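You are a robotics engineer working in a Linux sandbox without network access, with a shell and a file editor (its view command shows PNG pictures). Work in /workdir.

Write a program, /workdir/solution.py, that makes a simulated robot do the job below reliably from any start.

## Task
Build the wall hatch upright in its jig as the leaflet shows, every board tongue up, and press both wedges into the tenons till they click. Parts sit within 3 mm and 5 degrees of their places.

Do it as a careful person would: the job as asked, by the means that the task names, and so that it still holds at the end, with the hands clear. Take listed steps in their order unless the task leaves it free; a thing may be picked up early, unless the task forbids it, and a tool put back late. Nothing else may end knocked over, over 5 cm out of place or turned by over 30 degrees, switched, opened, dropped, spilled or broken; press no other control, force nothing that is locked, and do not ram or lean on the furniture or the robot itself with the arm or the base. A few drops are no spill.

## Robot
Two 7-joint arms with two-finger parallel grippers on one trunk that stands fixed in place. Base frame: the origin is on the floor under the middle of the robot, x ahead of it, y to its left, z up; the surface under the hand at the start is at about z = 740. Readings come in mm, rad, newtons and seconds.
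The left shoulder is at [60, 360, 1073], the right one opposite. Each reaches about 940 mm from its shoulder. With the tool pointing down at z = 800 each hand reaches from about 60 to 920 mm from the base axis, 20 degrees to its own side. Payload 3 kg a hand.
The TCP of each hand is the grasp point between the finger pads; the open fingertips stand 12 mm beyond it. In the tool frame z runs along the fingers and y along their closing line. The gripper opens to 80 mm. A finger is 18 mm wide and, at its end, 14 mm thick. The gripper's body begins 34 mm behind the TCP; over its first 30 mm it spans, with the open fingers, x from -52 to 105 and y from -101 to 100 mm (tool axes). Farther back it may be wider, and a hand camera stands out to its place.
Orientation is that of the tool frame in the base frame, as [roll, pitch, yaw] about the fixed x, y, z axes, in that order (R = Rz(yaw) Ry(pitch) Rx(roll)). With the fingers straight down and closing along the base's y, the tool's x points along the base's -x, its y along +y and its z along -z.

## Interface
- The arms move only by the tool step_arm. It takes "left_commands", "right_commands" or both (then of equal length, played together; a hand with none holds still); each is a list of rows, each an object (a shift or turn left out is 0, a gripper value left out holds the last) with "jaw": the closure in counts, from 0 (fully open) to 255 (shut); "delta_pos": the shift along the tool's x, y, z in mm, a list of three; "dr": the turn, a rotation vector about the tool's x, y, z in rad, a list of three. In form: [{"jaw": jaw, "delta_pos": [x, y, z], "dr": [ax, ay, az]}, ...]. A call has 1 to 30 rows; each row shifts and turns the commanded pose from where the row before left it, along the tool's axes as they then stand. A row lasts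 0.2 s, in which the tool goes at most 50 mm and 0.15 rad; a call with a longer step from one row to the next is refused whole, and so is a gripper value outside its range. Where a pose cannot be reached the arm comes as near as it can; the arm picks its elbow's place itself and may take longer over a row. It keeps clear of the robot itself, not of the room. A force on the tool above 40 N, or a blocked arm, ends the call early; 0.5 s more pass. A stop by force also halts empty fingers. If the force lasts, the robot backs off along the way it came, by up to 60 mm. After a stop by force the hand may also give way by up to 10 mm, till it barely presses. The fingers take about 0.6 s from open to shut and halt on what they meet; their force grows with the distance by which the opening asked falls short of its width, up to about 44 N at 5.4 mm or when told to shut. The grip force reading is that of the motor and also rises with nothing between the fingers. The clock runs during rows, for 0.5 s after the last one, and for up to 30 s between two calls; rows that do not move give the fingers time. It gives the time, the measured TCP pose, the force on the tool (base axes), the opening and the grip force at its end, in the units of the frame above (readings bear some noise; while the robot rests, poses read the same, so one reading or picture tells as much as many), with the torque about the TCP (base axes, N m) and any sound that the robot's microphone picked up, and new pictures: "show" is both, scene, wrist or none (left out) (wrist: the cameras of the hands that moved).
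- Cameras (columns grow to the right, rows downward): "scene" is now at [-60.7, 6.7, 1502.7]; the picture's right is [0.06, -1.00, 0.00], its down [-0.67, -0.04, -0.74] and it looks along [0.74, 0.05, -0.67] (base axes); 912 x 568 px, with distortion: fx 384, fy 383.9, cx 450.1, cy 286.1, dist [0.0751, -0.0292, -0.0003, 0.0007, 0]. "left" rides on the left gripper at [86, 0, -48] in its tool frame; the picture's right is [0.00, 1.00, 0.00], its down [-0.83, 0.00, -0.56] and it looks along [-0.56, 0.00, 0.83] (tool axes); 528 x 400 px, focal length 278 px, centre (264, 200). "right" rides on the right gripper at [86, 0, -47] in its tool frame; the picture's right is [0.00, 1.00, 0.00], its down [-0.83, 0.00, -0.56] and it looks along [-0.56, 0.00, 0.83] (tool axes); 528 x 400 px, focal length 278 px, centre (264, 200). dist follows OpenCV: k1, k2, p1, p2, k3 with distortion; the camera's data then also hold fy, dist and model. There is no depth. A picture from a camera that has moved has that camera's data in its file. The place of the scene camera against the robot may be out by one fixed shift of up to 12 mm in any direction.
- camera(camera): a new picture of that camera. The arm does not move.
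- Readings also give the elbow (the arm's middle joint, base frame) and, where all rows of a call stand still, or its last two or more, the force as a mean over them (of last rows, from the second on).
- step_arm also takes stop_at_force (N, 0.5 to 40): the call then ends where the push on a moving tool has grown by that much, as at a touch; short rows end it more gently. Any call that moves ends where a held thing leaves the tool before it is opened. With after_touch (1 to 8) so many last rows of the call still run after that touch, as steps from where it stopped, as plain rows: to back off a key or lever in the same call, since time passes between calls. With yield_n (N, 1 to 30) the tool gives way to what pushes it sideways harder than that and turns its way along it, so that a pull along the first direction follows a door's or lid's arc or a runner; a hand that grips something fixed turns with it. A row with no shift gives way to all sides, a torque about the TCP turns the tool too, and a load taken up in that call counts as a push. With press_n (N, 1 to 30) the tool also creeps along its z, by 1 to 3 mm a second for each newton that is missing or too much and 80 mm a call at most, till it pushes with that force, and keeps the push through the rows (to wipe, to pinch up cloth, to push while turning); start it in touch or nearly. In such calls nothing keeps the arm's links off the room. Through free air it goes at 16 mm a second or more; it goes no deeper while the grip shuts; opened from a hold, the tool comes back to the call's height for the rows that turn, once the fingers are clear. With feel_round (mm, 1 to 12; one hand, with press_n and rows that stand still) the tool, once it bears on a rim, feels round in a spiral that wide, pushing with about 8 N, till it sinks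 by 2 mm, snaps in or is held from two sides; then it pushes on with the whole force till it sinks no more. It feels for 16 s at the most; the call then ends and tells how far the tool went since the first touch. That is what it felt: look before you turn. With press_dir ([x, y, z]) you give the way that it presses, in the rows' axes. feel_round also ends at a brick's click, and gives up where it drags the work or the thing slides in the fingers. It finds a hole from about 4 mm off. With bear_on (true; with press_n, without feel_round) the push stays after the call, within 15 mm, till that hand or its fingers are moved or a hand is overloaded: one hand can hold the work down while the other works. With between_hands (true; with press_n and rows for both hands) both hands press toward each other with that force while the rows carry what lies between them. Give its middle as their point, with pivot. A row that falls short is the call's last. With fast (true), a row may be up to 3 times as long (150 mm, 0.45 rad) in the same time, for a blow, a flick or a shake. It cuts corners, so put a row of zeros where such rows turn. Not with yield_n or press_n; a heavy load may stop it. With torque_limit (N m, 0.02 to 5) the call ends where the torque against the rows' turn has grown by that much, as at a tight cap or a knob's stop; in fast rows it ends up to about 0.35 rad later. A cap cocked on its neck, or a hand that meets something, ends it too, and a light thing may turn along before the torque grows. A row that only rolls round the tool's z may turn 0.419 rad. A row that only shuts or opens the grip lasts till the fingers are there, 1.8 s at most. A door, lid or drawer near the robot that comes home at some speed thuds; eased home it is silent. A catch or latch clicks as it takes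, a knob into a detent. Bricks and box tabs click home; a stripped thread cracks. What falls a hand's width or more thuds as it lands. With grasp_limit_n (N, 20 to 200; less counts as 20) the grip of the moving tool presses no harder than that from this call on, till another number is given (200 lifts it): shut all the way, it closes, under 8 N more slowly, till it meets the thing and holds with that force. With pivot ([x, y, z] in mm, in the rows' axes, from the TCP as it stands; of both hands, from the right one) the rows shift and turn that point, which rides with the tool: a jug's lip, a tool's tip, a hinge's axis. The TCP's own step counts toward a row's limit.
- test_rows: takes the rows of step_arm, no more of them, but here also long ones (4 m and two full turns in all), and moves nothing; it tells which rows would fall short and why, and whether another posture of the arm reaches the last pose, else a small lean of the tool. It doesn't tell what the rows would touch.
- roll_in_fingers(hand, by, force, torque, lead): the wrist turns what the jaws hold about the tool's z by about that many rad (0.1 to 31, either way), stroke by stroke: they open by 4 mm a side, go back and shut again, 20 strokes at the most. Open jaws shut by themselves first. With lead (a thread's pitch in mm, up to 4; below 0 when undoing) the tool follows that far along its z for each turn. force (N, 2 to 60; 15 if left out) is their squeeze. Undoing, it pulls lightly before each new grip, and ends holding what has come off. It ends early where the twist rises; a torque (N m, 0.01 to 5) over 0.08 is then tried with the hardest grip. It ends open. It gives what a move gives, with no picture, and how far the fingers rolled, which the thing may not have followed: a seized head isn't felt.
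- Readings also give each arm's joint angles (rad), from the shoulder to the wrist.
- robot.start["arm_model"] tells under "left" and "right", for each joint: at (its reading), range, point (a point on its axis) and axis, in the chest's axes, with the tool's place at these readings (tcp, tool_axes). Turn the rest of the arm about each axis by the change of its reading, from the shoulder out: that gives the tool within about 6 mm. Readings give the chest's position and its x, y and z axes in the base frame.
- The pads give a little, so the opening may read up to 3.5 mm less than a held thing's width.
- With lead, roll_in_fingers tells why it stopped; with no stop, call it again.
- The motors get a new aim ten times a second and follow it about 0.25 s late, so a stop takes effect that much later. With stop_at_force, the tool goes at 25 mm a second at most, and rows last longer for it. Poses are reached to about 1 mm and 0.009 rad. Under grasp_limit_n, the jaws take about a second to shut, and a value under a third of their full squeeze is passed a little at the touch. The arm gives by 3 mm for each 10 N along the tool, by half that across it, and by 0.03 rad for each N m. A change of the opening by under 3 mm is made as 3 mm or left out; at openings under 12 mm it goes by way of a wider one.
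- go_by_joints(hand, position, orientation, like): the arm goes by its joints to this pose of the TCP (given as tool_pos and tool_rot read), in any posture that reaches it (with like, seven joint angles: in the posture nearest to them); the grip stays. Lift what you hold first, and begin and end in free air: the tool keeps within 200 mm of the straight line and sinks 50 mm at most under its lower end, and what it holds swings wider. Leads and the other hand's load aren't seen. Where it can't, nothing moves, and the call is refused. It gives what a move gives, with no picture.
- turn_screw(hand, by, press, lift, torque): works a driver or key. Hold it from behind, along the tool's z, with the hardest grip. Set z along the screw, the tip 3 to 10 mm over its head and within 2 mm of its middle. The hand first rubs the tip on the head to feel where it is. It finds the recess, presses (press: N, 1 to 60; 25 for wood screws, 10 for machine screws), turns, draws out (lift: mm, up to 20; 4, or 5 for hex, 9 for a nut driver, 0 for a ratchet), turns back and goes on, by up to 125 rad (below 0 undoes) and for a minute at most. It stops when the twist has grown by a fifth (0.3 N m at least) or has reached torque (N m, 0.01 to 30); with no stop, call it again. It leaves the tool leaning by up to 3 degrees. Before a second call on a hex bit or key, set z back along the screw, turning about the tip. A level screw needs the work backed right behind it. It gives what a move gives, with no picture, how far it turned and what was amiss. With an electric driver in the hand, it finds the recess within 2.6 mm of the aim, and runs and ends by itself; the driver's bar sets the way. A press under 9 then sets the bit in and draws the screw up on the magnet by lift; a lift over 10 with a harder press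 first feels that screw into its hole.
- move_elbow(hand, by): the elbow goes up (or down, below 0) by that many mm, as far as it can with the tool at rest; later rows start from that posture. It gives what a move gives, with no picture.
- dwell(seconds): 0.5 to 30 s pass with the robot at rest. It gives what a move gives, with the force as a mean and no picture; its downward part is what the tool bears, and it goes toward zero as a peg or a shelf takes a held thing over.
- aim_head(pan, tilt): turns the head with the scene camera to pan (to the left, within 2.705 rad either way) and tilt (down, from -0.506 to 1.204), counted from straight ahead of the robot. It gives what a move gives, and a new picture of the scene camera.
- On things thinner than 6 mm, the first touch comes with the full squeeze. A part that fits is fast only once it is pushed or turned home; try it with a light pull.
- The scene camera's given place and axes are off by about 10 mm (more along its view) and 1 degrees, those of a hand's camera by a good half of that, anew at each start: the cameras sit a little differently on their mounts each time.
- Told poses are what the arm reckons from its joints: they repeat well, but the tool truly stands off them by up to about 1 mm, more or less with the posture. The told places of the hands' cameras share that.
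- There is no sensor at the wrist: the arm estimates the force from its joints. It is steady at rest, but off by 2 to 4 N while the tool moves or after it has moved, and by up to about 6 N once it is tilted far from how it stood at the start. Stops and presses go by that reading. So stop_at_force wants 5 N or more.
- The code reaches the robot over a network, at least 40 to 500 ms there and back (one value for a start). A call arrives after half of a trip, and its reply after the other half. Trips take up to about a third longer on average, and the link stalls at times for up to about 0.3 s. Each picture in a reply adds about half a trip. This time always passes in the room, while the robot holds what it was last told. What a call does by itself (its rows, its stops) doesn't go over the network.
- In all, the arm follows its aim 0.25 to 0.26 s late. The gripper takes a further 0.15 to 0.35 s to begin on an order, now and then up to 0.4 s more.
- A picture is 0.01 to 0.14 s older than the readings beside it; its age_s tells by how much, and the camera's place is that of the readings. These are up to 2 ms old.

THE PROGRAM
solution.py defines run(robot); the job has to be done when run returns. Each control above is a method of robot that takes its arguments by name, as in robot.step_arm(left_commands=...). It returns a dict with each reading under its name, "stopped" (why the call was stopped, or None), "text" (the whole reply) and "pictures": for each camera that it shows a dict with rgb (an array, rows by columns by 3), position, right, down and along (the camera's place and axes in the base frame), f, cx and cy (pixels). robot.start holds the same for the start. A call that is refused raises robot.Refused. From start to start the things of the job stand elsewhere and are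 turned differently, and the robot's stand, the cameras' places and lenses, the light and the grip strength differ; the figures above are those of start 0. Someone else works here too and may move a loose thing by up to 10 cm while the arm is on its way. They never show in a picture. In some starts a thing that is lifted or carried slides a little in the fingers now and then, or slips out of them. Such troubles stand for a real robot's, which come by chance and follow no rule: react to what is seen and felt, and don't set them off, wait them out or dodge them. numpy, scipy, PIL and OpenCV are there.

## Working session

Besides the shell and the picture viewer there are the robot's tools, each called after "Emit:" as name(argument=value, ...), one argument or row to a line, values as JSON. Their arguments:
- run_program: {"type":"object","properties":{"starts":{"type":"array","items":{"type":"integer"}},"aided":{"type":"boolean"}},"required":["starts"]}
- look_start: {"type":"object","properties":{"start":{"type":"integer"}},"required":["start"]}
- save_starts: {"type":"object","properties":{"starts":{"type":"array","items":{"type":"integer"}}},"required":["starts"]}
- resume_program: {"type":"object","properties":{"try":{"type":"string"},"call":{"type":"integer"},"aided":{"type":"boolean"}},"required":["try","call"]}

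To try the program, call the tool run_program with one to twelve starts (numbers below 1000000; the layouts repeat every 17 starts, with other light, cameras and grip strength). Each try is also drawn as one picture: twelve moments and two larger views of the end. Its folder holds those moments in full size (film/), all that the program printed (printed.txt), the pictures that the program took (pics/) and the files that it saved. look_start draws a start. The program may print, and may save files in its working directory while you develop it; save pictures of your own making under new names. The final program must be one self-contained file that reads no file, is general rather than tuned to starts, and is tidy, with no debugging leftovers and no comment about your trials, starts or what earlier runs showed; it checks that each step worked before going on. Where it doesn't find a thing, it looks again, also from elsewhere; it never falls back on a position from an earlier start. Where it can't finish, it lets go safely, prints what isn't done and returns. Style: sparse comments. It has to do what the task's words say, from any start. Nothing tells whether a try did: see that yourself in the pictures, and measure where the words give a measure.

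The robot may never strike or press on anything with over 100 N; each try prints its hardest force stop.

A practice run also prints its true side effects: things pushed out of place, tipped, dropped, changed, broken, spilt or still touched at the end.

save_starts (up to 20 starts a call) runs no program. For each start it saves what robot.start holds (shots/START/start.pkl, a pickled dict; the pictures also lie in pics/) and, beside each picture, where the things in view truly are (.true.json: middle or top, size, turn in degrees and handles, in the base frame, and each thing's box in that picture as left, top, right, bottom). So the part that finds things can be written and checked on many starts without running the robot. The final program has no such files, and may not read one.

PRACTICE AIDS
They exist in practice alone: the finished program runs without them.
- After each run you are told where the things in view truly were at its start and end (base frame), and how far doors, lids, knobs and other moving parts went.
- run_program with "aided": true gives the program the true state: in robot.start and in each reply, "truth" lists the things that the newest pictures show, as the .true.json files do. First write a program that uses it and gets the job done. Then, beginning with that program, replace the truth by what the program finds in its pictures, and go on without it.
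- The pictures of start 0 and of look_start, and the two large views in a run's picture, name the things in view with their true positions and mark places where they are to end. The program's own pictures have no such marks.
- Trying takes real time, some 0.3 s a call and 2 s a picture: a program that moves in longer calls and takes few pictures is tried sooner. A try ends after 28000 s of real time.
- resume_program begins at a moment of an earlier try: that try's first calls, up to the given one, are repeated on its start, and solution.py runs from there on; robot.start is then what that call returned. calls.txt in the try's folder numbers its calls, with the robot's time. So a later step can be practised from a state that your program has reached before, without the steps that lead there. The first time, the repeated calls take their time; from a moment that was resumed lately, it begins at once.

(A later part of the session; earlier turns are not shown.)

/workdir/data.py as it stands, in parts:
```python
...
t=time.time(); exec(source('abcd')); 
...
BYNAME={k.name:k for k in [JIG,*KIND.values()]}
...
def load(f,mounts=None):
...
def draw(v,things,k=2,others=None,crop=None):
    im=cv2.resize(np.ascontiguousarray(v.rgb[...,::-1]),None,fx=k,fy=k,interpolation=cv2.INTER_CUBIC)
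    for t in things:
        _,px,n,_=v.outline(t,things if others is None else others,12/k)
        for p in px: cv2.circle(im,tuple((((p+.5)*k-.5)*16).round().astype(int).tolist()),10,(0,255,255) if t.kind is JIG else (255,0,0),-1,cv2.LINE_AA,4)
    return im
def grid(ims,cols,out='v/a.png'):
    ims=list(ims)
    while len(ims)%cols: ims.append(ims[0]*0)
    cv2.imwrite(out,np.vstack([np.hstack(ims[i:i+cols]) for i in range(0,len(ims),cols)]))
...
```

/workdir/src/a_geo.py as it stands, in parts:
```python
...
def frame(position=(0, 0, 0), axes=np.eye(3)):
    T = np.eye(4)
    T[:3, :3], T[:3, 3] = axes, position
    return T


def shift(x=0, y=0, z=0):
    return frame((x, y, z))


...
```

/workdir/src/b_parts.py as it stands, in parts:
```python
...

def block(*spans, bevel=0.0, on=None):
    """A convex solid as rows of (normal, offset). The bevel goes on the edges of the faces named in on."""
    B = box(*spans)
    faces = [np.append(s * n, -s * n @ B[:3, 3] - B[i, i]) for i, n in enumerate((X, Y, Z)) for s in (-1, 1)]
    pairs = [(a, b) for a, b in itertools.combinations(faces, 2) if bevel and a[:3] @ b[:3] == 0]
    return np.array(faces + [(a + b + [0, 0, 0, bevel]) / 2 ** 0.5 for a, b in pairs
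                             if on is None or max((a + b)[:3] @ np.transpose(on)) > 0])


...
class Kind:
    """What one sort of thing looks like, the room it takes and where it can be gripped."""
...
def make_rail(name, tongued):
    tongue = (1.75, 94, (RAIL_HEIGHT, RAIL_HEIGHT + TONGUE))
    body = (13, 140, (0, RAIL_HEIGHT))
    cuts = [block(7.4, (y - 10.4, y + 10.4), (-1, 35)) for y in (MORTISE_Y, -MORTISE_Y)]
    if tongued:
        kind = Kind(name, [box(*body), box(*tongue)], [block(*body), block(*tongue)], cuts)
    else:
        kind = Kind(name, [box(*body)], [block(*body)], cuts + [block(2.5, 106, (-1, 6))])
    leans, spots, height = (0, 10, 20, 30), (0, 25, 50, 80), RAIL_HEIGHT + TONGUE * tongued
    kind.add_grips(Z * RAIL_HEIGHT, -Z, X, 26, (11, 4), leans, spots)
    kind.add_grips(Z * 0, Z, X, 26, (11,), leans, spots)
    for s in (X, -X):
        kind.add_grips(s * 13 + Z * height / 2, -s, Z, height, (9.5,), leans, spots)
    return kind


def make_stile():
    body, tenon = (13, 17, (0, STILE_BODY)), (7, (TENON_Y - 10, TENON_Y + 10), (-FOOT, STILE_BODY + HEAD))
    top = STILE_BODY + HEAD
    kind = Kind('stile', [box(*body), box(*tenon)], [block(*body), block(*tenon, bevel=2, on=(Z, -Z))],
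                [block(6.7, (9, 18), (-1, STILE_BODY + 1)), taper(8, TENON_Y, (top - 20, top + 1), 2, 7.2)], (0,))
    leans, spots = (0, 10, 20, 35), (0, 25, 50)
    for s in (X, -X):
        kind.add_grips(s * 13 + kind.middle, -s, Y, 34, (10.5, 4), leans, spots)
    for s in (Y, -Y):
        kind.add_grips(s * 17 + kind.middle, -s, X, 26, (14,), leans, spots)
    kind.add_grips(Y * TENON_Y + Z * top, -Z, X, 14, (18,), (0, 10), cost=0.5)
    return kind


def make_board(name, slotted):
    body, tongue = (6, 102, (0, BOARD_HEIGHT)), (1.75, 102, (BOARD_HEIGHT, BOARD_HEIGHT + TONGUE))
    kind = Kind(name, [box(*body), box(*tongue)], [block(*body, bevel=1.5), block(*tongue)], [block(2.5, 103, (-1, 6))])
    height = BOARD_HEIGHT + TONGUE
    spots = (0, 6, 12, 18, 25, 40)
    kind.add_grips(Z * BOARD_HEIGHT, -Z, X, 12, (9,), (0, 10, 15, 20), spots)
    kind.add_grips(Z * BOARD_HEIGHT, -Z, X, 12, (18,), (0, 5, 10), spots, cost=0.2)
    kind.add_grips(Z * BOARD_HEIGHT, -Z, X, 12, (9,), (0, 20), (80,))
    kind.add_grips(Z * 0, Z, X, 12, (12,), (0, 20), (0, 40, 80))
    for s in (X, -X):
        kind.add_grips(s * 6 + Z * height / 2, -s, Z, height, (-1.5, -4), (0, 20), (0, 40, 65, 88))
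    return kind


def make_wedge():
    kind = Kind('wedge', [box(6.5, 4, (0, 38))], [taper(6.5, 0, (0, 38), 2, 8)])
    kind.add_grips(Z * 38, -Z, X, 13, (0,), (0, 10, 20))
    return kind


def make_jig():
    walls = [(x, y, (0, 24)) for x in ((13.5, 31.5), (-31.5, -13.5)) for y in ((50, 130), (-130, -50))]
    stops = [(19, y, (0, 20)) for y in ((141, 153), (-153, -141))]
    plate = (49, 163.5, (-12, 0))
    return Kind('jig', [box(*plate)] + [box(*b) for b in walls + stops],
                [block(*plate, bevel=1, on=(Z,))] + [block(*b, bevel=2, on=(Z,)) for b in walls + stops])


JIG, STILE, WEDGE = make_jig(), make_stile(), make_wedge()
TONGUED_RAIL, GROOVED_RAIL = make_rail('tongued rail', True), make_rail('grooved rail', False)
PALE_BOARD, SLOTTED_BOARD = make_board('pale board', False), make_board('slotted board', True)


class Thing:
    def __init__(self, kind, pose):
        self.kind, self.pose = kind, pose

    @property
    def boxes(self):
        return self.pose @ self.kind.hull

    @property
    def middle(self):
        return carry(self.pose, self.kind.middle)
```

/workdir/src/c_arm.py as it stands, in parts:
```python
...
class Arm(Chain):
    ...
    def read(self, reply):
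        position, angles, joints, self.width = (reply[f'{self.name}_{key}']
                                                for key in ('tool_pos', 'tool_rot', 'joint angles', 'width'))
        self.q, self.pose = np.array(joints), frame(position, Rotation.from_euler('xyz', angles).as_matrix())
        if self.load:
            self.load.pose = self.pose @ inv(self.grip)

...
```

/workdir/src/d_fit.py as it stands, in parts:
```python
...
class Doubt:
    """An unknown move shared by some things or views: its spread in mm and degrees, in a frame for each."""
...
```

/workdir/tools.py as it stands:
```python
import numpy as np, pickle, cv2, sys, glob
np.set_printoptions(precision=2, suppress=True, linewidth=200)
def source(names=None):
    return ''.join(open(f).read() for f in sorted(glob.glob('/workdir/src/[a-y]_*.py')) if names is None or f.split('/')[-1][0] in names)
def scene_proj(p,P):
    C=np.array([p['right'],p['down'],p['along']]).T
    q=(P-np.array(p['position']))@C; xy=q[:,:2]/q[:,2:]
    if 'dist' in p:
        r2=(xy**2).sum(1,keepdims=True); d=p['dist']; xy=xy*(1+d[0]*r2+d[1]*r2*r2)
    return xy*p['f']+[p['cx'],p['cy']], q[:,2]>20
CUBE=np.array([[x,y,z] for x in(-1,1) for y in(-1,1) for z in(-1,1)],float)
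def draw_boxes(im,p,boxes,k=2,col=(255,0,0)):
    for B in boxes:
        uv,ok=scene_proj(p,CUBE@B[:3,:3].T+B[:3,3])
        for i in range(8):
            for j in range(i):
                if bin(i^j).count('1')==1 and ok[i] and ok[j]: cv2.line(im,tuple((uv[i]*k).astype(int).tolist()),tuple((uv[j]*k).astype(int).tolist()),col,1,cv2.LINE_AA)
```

View /workdir/v/a.png

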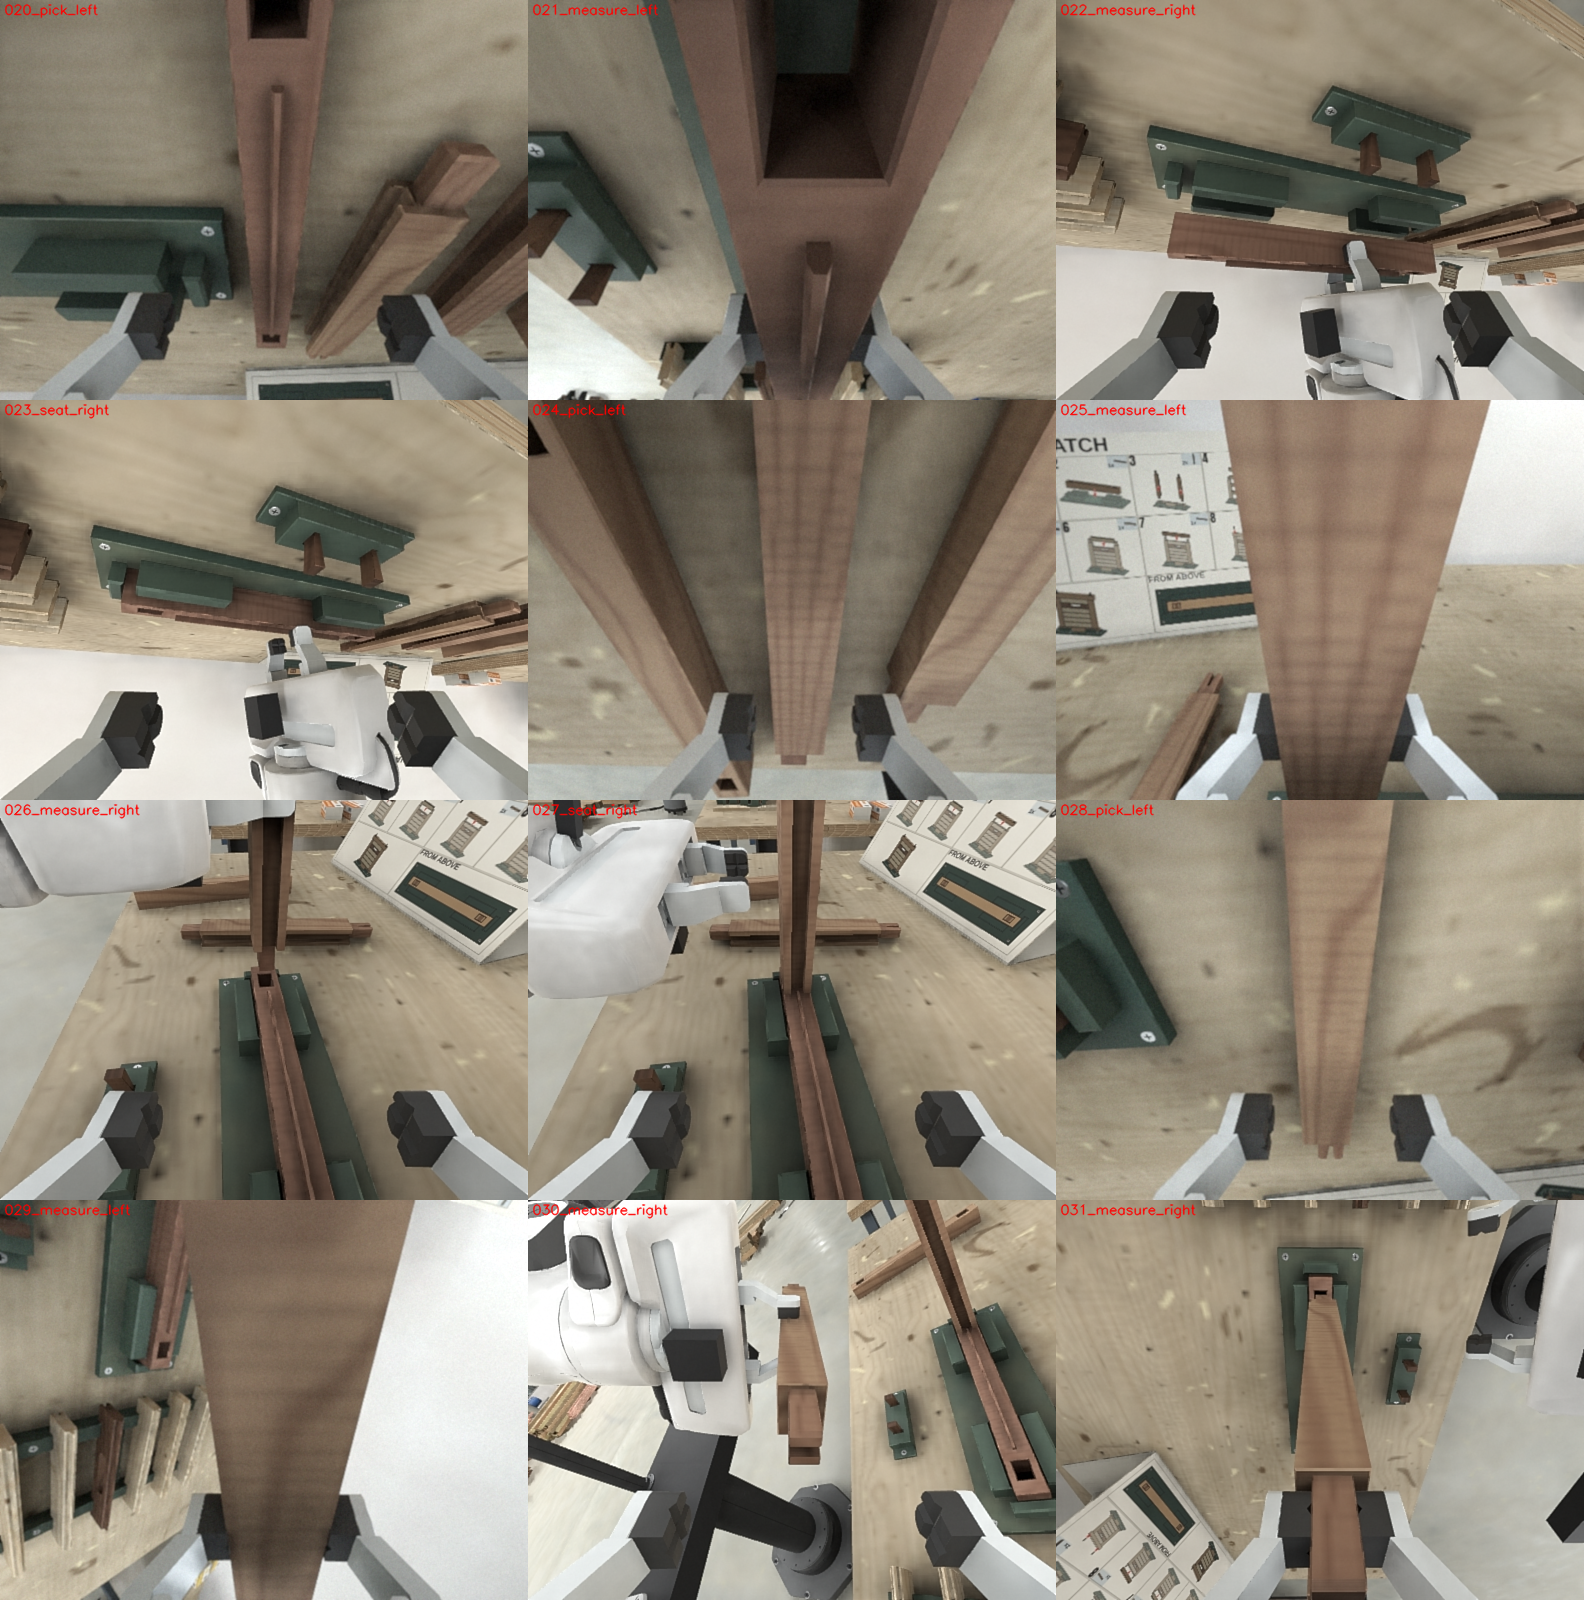

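View /workdir/v/b.png

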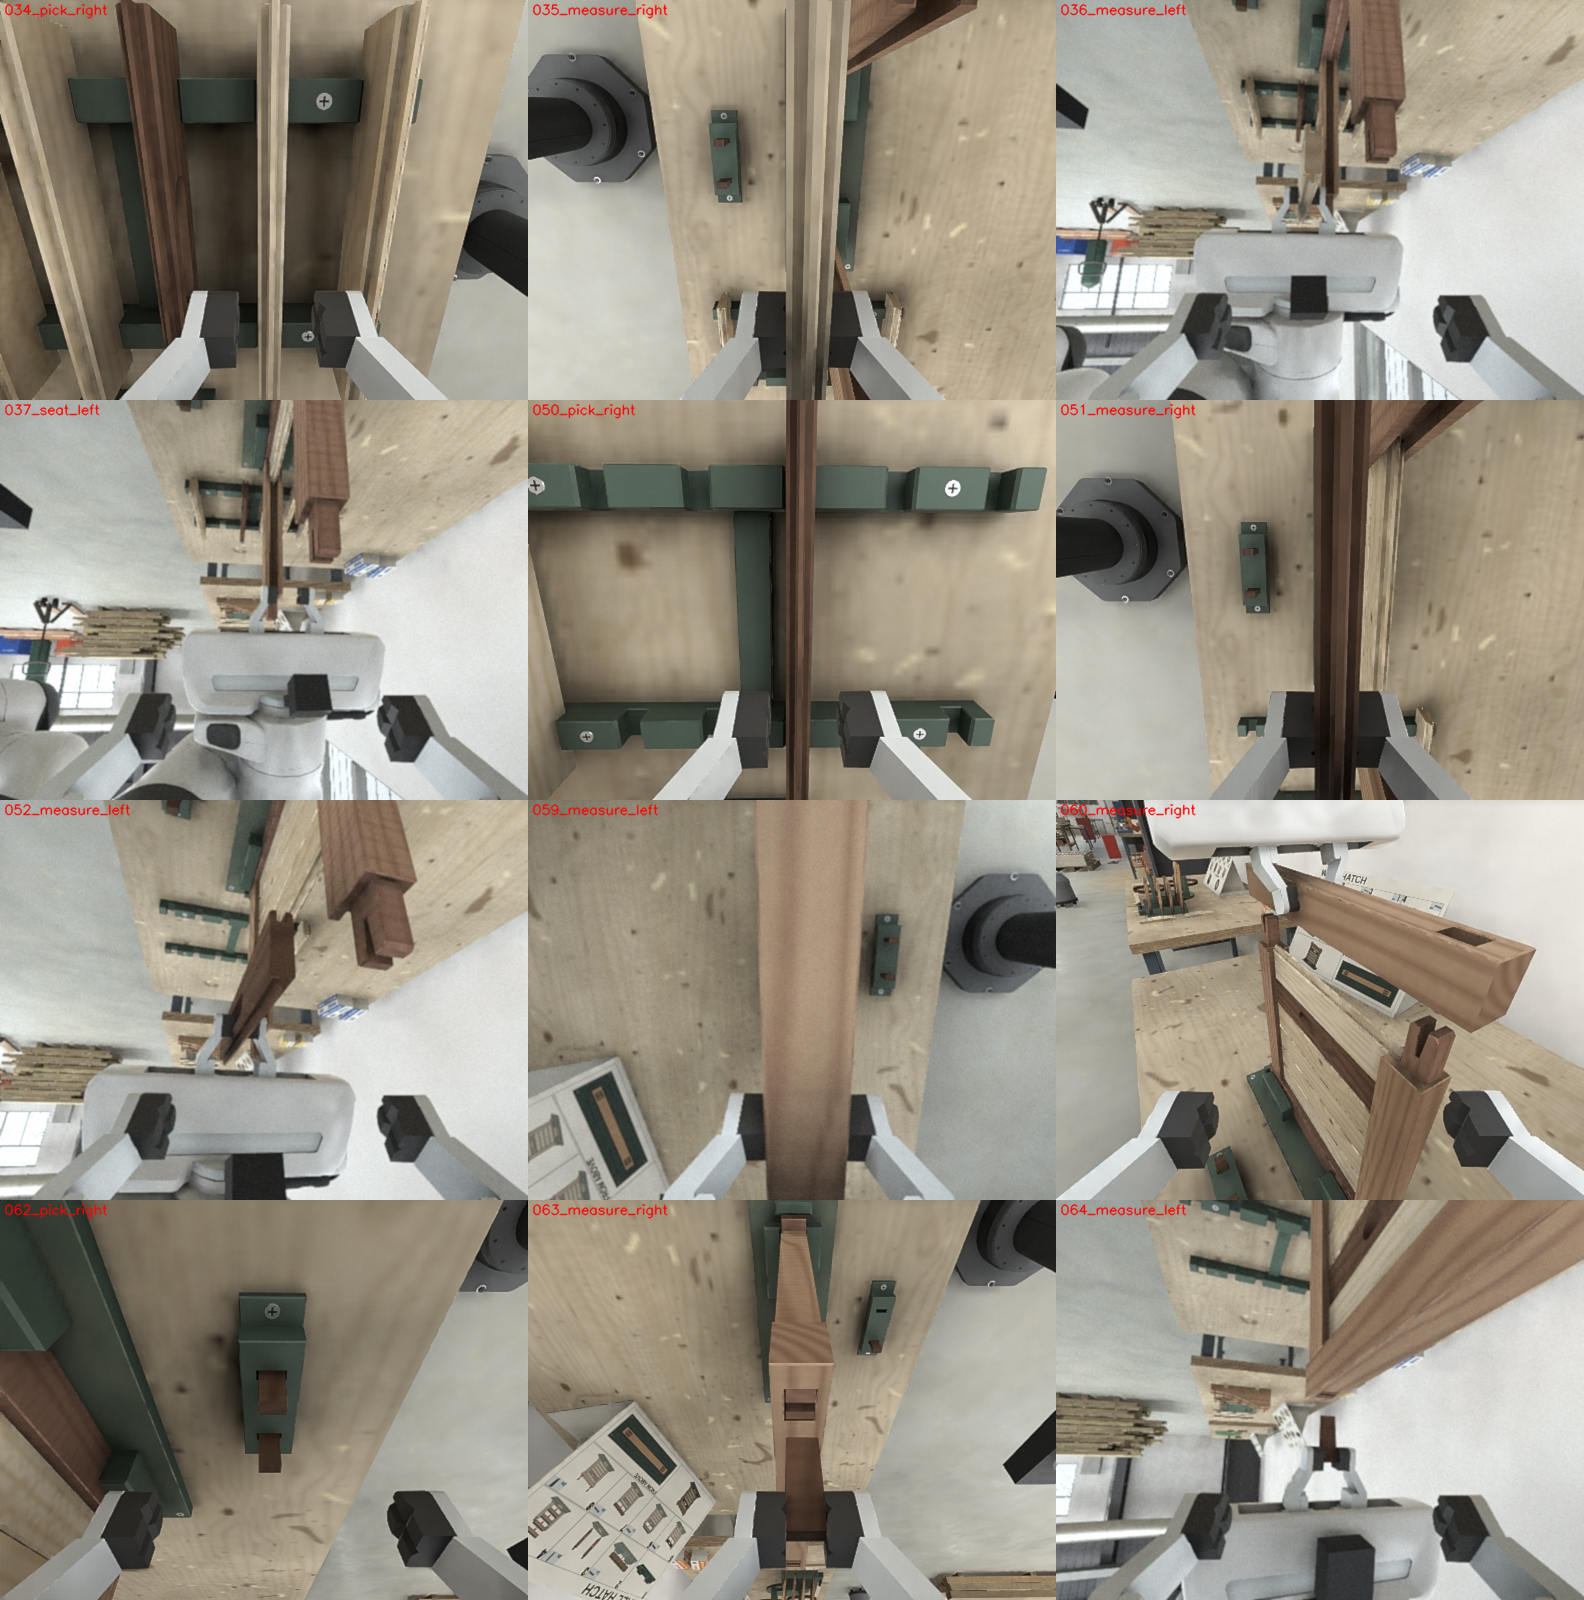

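```bash
cd /workdir && cat > t7.py <<'E'
from data import *
M=pickle.load(open('mounts2.pkl','rb'))
def crop(f,x0,y0,w,h,k):
    im=pickle.load(open(f,'rb'))['picture']['rgb'][y0:y0+h,x0:x0+w,::-1]
    im=(255*(im/255.)**.7).astype(np.uint8)
    return cv2.resize(im,None,fx=k,fy=k,interpolation=cv2.INTER_CUBIC)
d='runs/014_start7/'
grid([crop(d+'021_measure_left.pkl',190,130,200,200,2.6),crop(d+'020_pick_left.pkl',330,110,198,198,520/198),crop(d+'052_measure_left.pkl',180,50,200,200,2.6),
 crop(d+'060_measure_right.pkl',310,120,200,200,2.6),crop(d+'062_pick_right.pkl',170,80,200,200,2.6),crop(d+'064_measure_left.pkl',200,0,200,200,2.6)],3)
E
python t7.py
```

```text
(no output)
```

View /workdir/v/a.png

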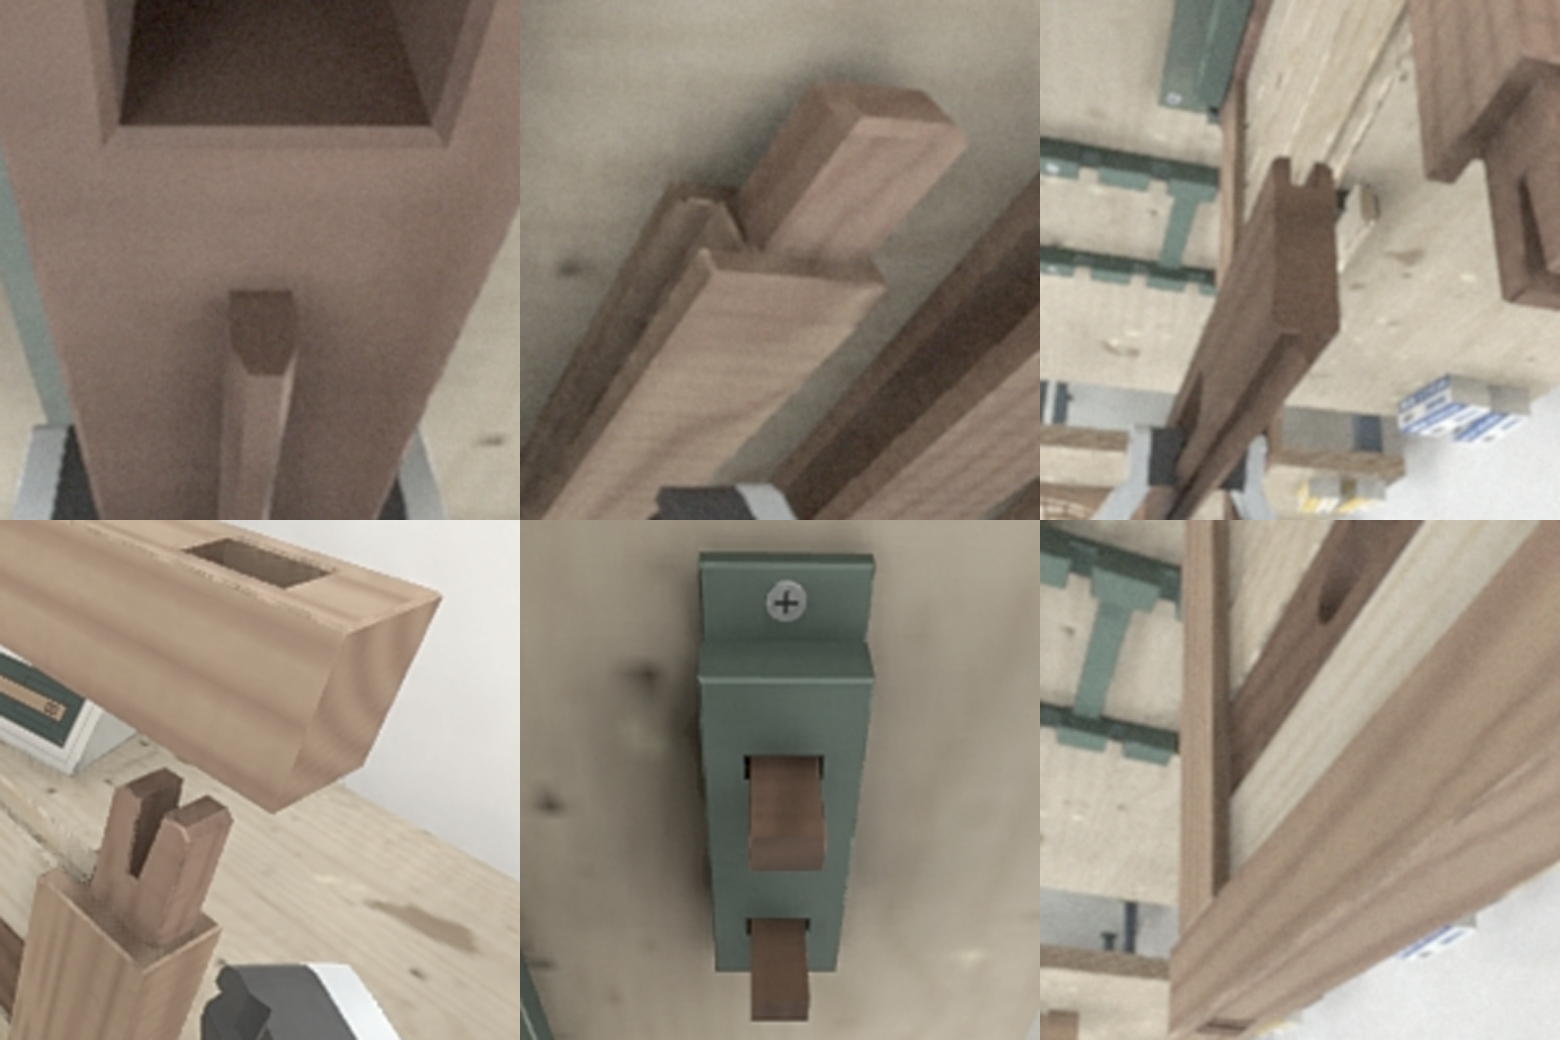

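```bash
cd /workdir && cp -r src src_bak1 && python - <<'E'
import re
s=open('src/b_parts.py').read()
s=s.replace('''def block(*spans, bevel=0.0, on=None):
    """A convex solid as rows of (normal, offset). The bevel goes on the edges of the faces named in on."""
    B = box(*spans)
    faces = [np.append(s * n, -s * n @ B[:3, 3] - B[i, i]) for i, n in enumerate((X, Y, Z)) for s in (-1, 1)]
    pairs = [(a, b) for a, b in itertools.combinations(faces, 2) if bevel and a[:3] @ b[:3] == 0]
    return np.array(faces + [(a + b + [0, 0, 0, bevel]) / 2 ** 0.5 for a, b in pairs
                             if on is None or max((a + b)[:3] @ np.transpose(on)) > 0])
''','''def block(*spans, bevel=0.0, on='+z', beside='-x+x-y+y'):
    """A convex solid as rows of (normal, offset), bevelled where the faces in on meet those in beside."""
    B = box(*spans)
    faces = {sign + 'xyz'[i]: np.append(s * n, -s * n @ B[:3, 3] - B[i, i])
             for i, n in enumerate((X, Y, Z)) for sign, s in (('-', -1), ('+', 1))}
    return np.array([*faces.values()] + [(faces[a] + faces[b] + [0, 0, 0, bevel]) / 2 ** 0.5
                                         for a in faces for b in faces if bevel and a in on and b in beside])
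''')
s=s.replace("[block(*body), block(*tongue)], cuts)","[block(*body), block(*tongue, bevel=1, beside='-x+x')], cuts)")
s=s.replace("block(*tenon, bevel=2, on=(Z, -Z))","block(*tenon, bevel=2, on='-z+z')")
s=s.replace('''    kind = Kind(name, [box(*body), box(*tongue)], [block(*body, bevel=1.5), block(*tongue)], [block(2.5, 103, (-1, 6))])
''','''    solids = [block(*body, bevel=1.5, on='-z+z', beside='-x+x'), block(*tongue, bevel=1, beside='-x+x')]
    kind = Kind(name, [box(*body), box(*tongue)], solids, [block(2.5, 103, (-1, 6))] + [block(7, 38, (12, 24))] * slotted)
''')
s=s.replace('''    return Kind('jig', [box(*plate)] + [box(*b) for b in walls + stops],
                [block(*plate, bevel=1, on=(Z,))] + [block(*b, bevel=2, on=(Z,)) for b in walls + stops])


JIG, STILE, WEDGE = make_jig(), make_stile(), make_wedge()
TONGUED_RAIL, GROOVED_RAIL = make_rail('tongued rail', True), make_rail('grooved rail', False)
PALE_BOARD, SLOTTED_BOARD = make_board('pale board', False), make_board('slotted board', True)
''','''    return Kind('jig', [box(*plate)] + [box(*b) for b in walls + stops],
                [block(*plate, bevel=1)] + [block(*b, bevel=1.5) for b in walls + stops])


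def make_holder():
    blocks = [(15, 60, (0, 4)), (15, 45, (0, 18))]
    return Kind('wedge holder', [box(*b) for b in blocks], [block(*b) for b in blocks])


def make_rack():
    blocks = [(20, 55, (0, 4))] + [((-141, 141), y, (0, 18)) for y in ((55, 75), (-75, -55))]
    blocks[0] = (10, 55, (0, 6))
    return Kind('board rack', [box(*b) for b in blocks], [block(*b) for b in blocks],
                [block((x - 6.6, x + 6.6), 80, (8, 20)) for x in range(-125, 126, 50)])


JIG, HOLDER, RACK, STILE, WEDGE = make_jig(), make_holder(), make_rack(), make_stile(), make_wedge()
TONGUED_RAIL, GROOVED_RAIL = make_rail('tongued rail', True), make_rail('grooved rail', False)
PALE_BOARD, SLOTTED_BOARD = make_board('pale board', False), make_board('slotted board', True)
''')
s=s.replace("((13.5, 31.5), (-31.5, -13.5))","((13.4, 31.6), (-31.6, -13.4))").replace("[(19, y, (0, 20)) for y in ((141, 153), (-153, -141))]","[(19.4, y, (0, 20)) for y in ((141.2, 153.2), (-153.2, -141.2))]").replace("(49, 163.5, (-12, 0))","(49.5, 164, (-12, 0))")
open('src/b_parts.py','w').write(s)
E
cat > t8.py <<'E'
from data import *
M=pickle.load(open('mounts2.pkl','rb'))
def world(v):
    return [Thing(BYNAME[n],p) for n,p in v.d['things']]+[Thing(HOLDER,shift(660,0,740)),Thing(RACK,shift(770,-305,740))]
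ims=[]
for f in ['050_pick_right','062_pick_right','034_pick_right','060_measure_right','064_measure_left','052_measure_left']:
    v=load(f'runs/014_start7/{f}.pkl',M[7]); T=world(v)
    fit([v],T,[Doubt((1,.15),(v,v.tool))]+[Doubt((.7,.3),(t,frame(t.middle))) for t in T[1:-2]],tries=1)
    ims.append(draw(v,T,1.5))
grid(ims,2)
E
python t8.py
```

```text
(no output)
```

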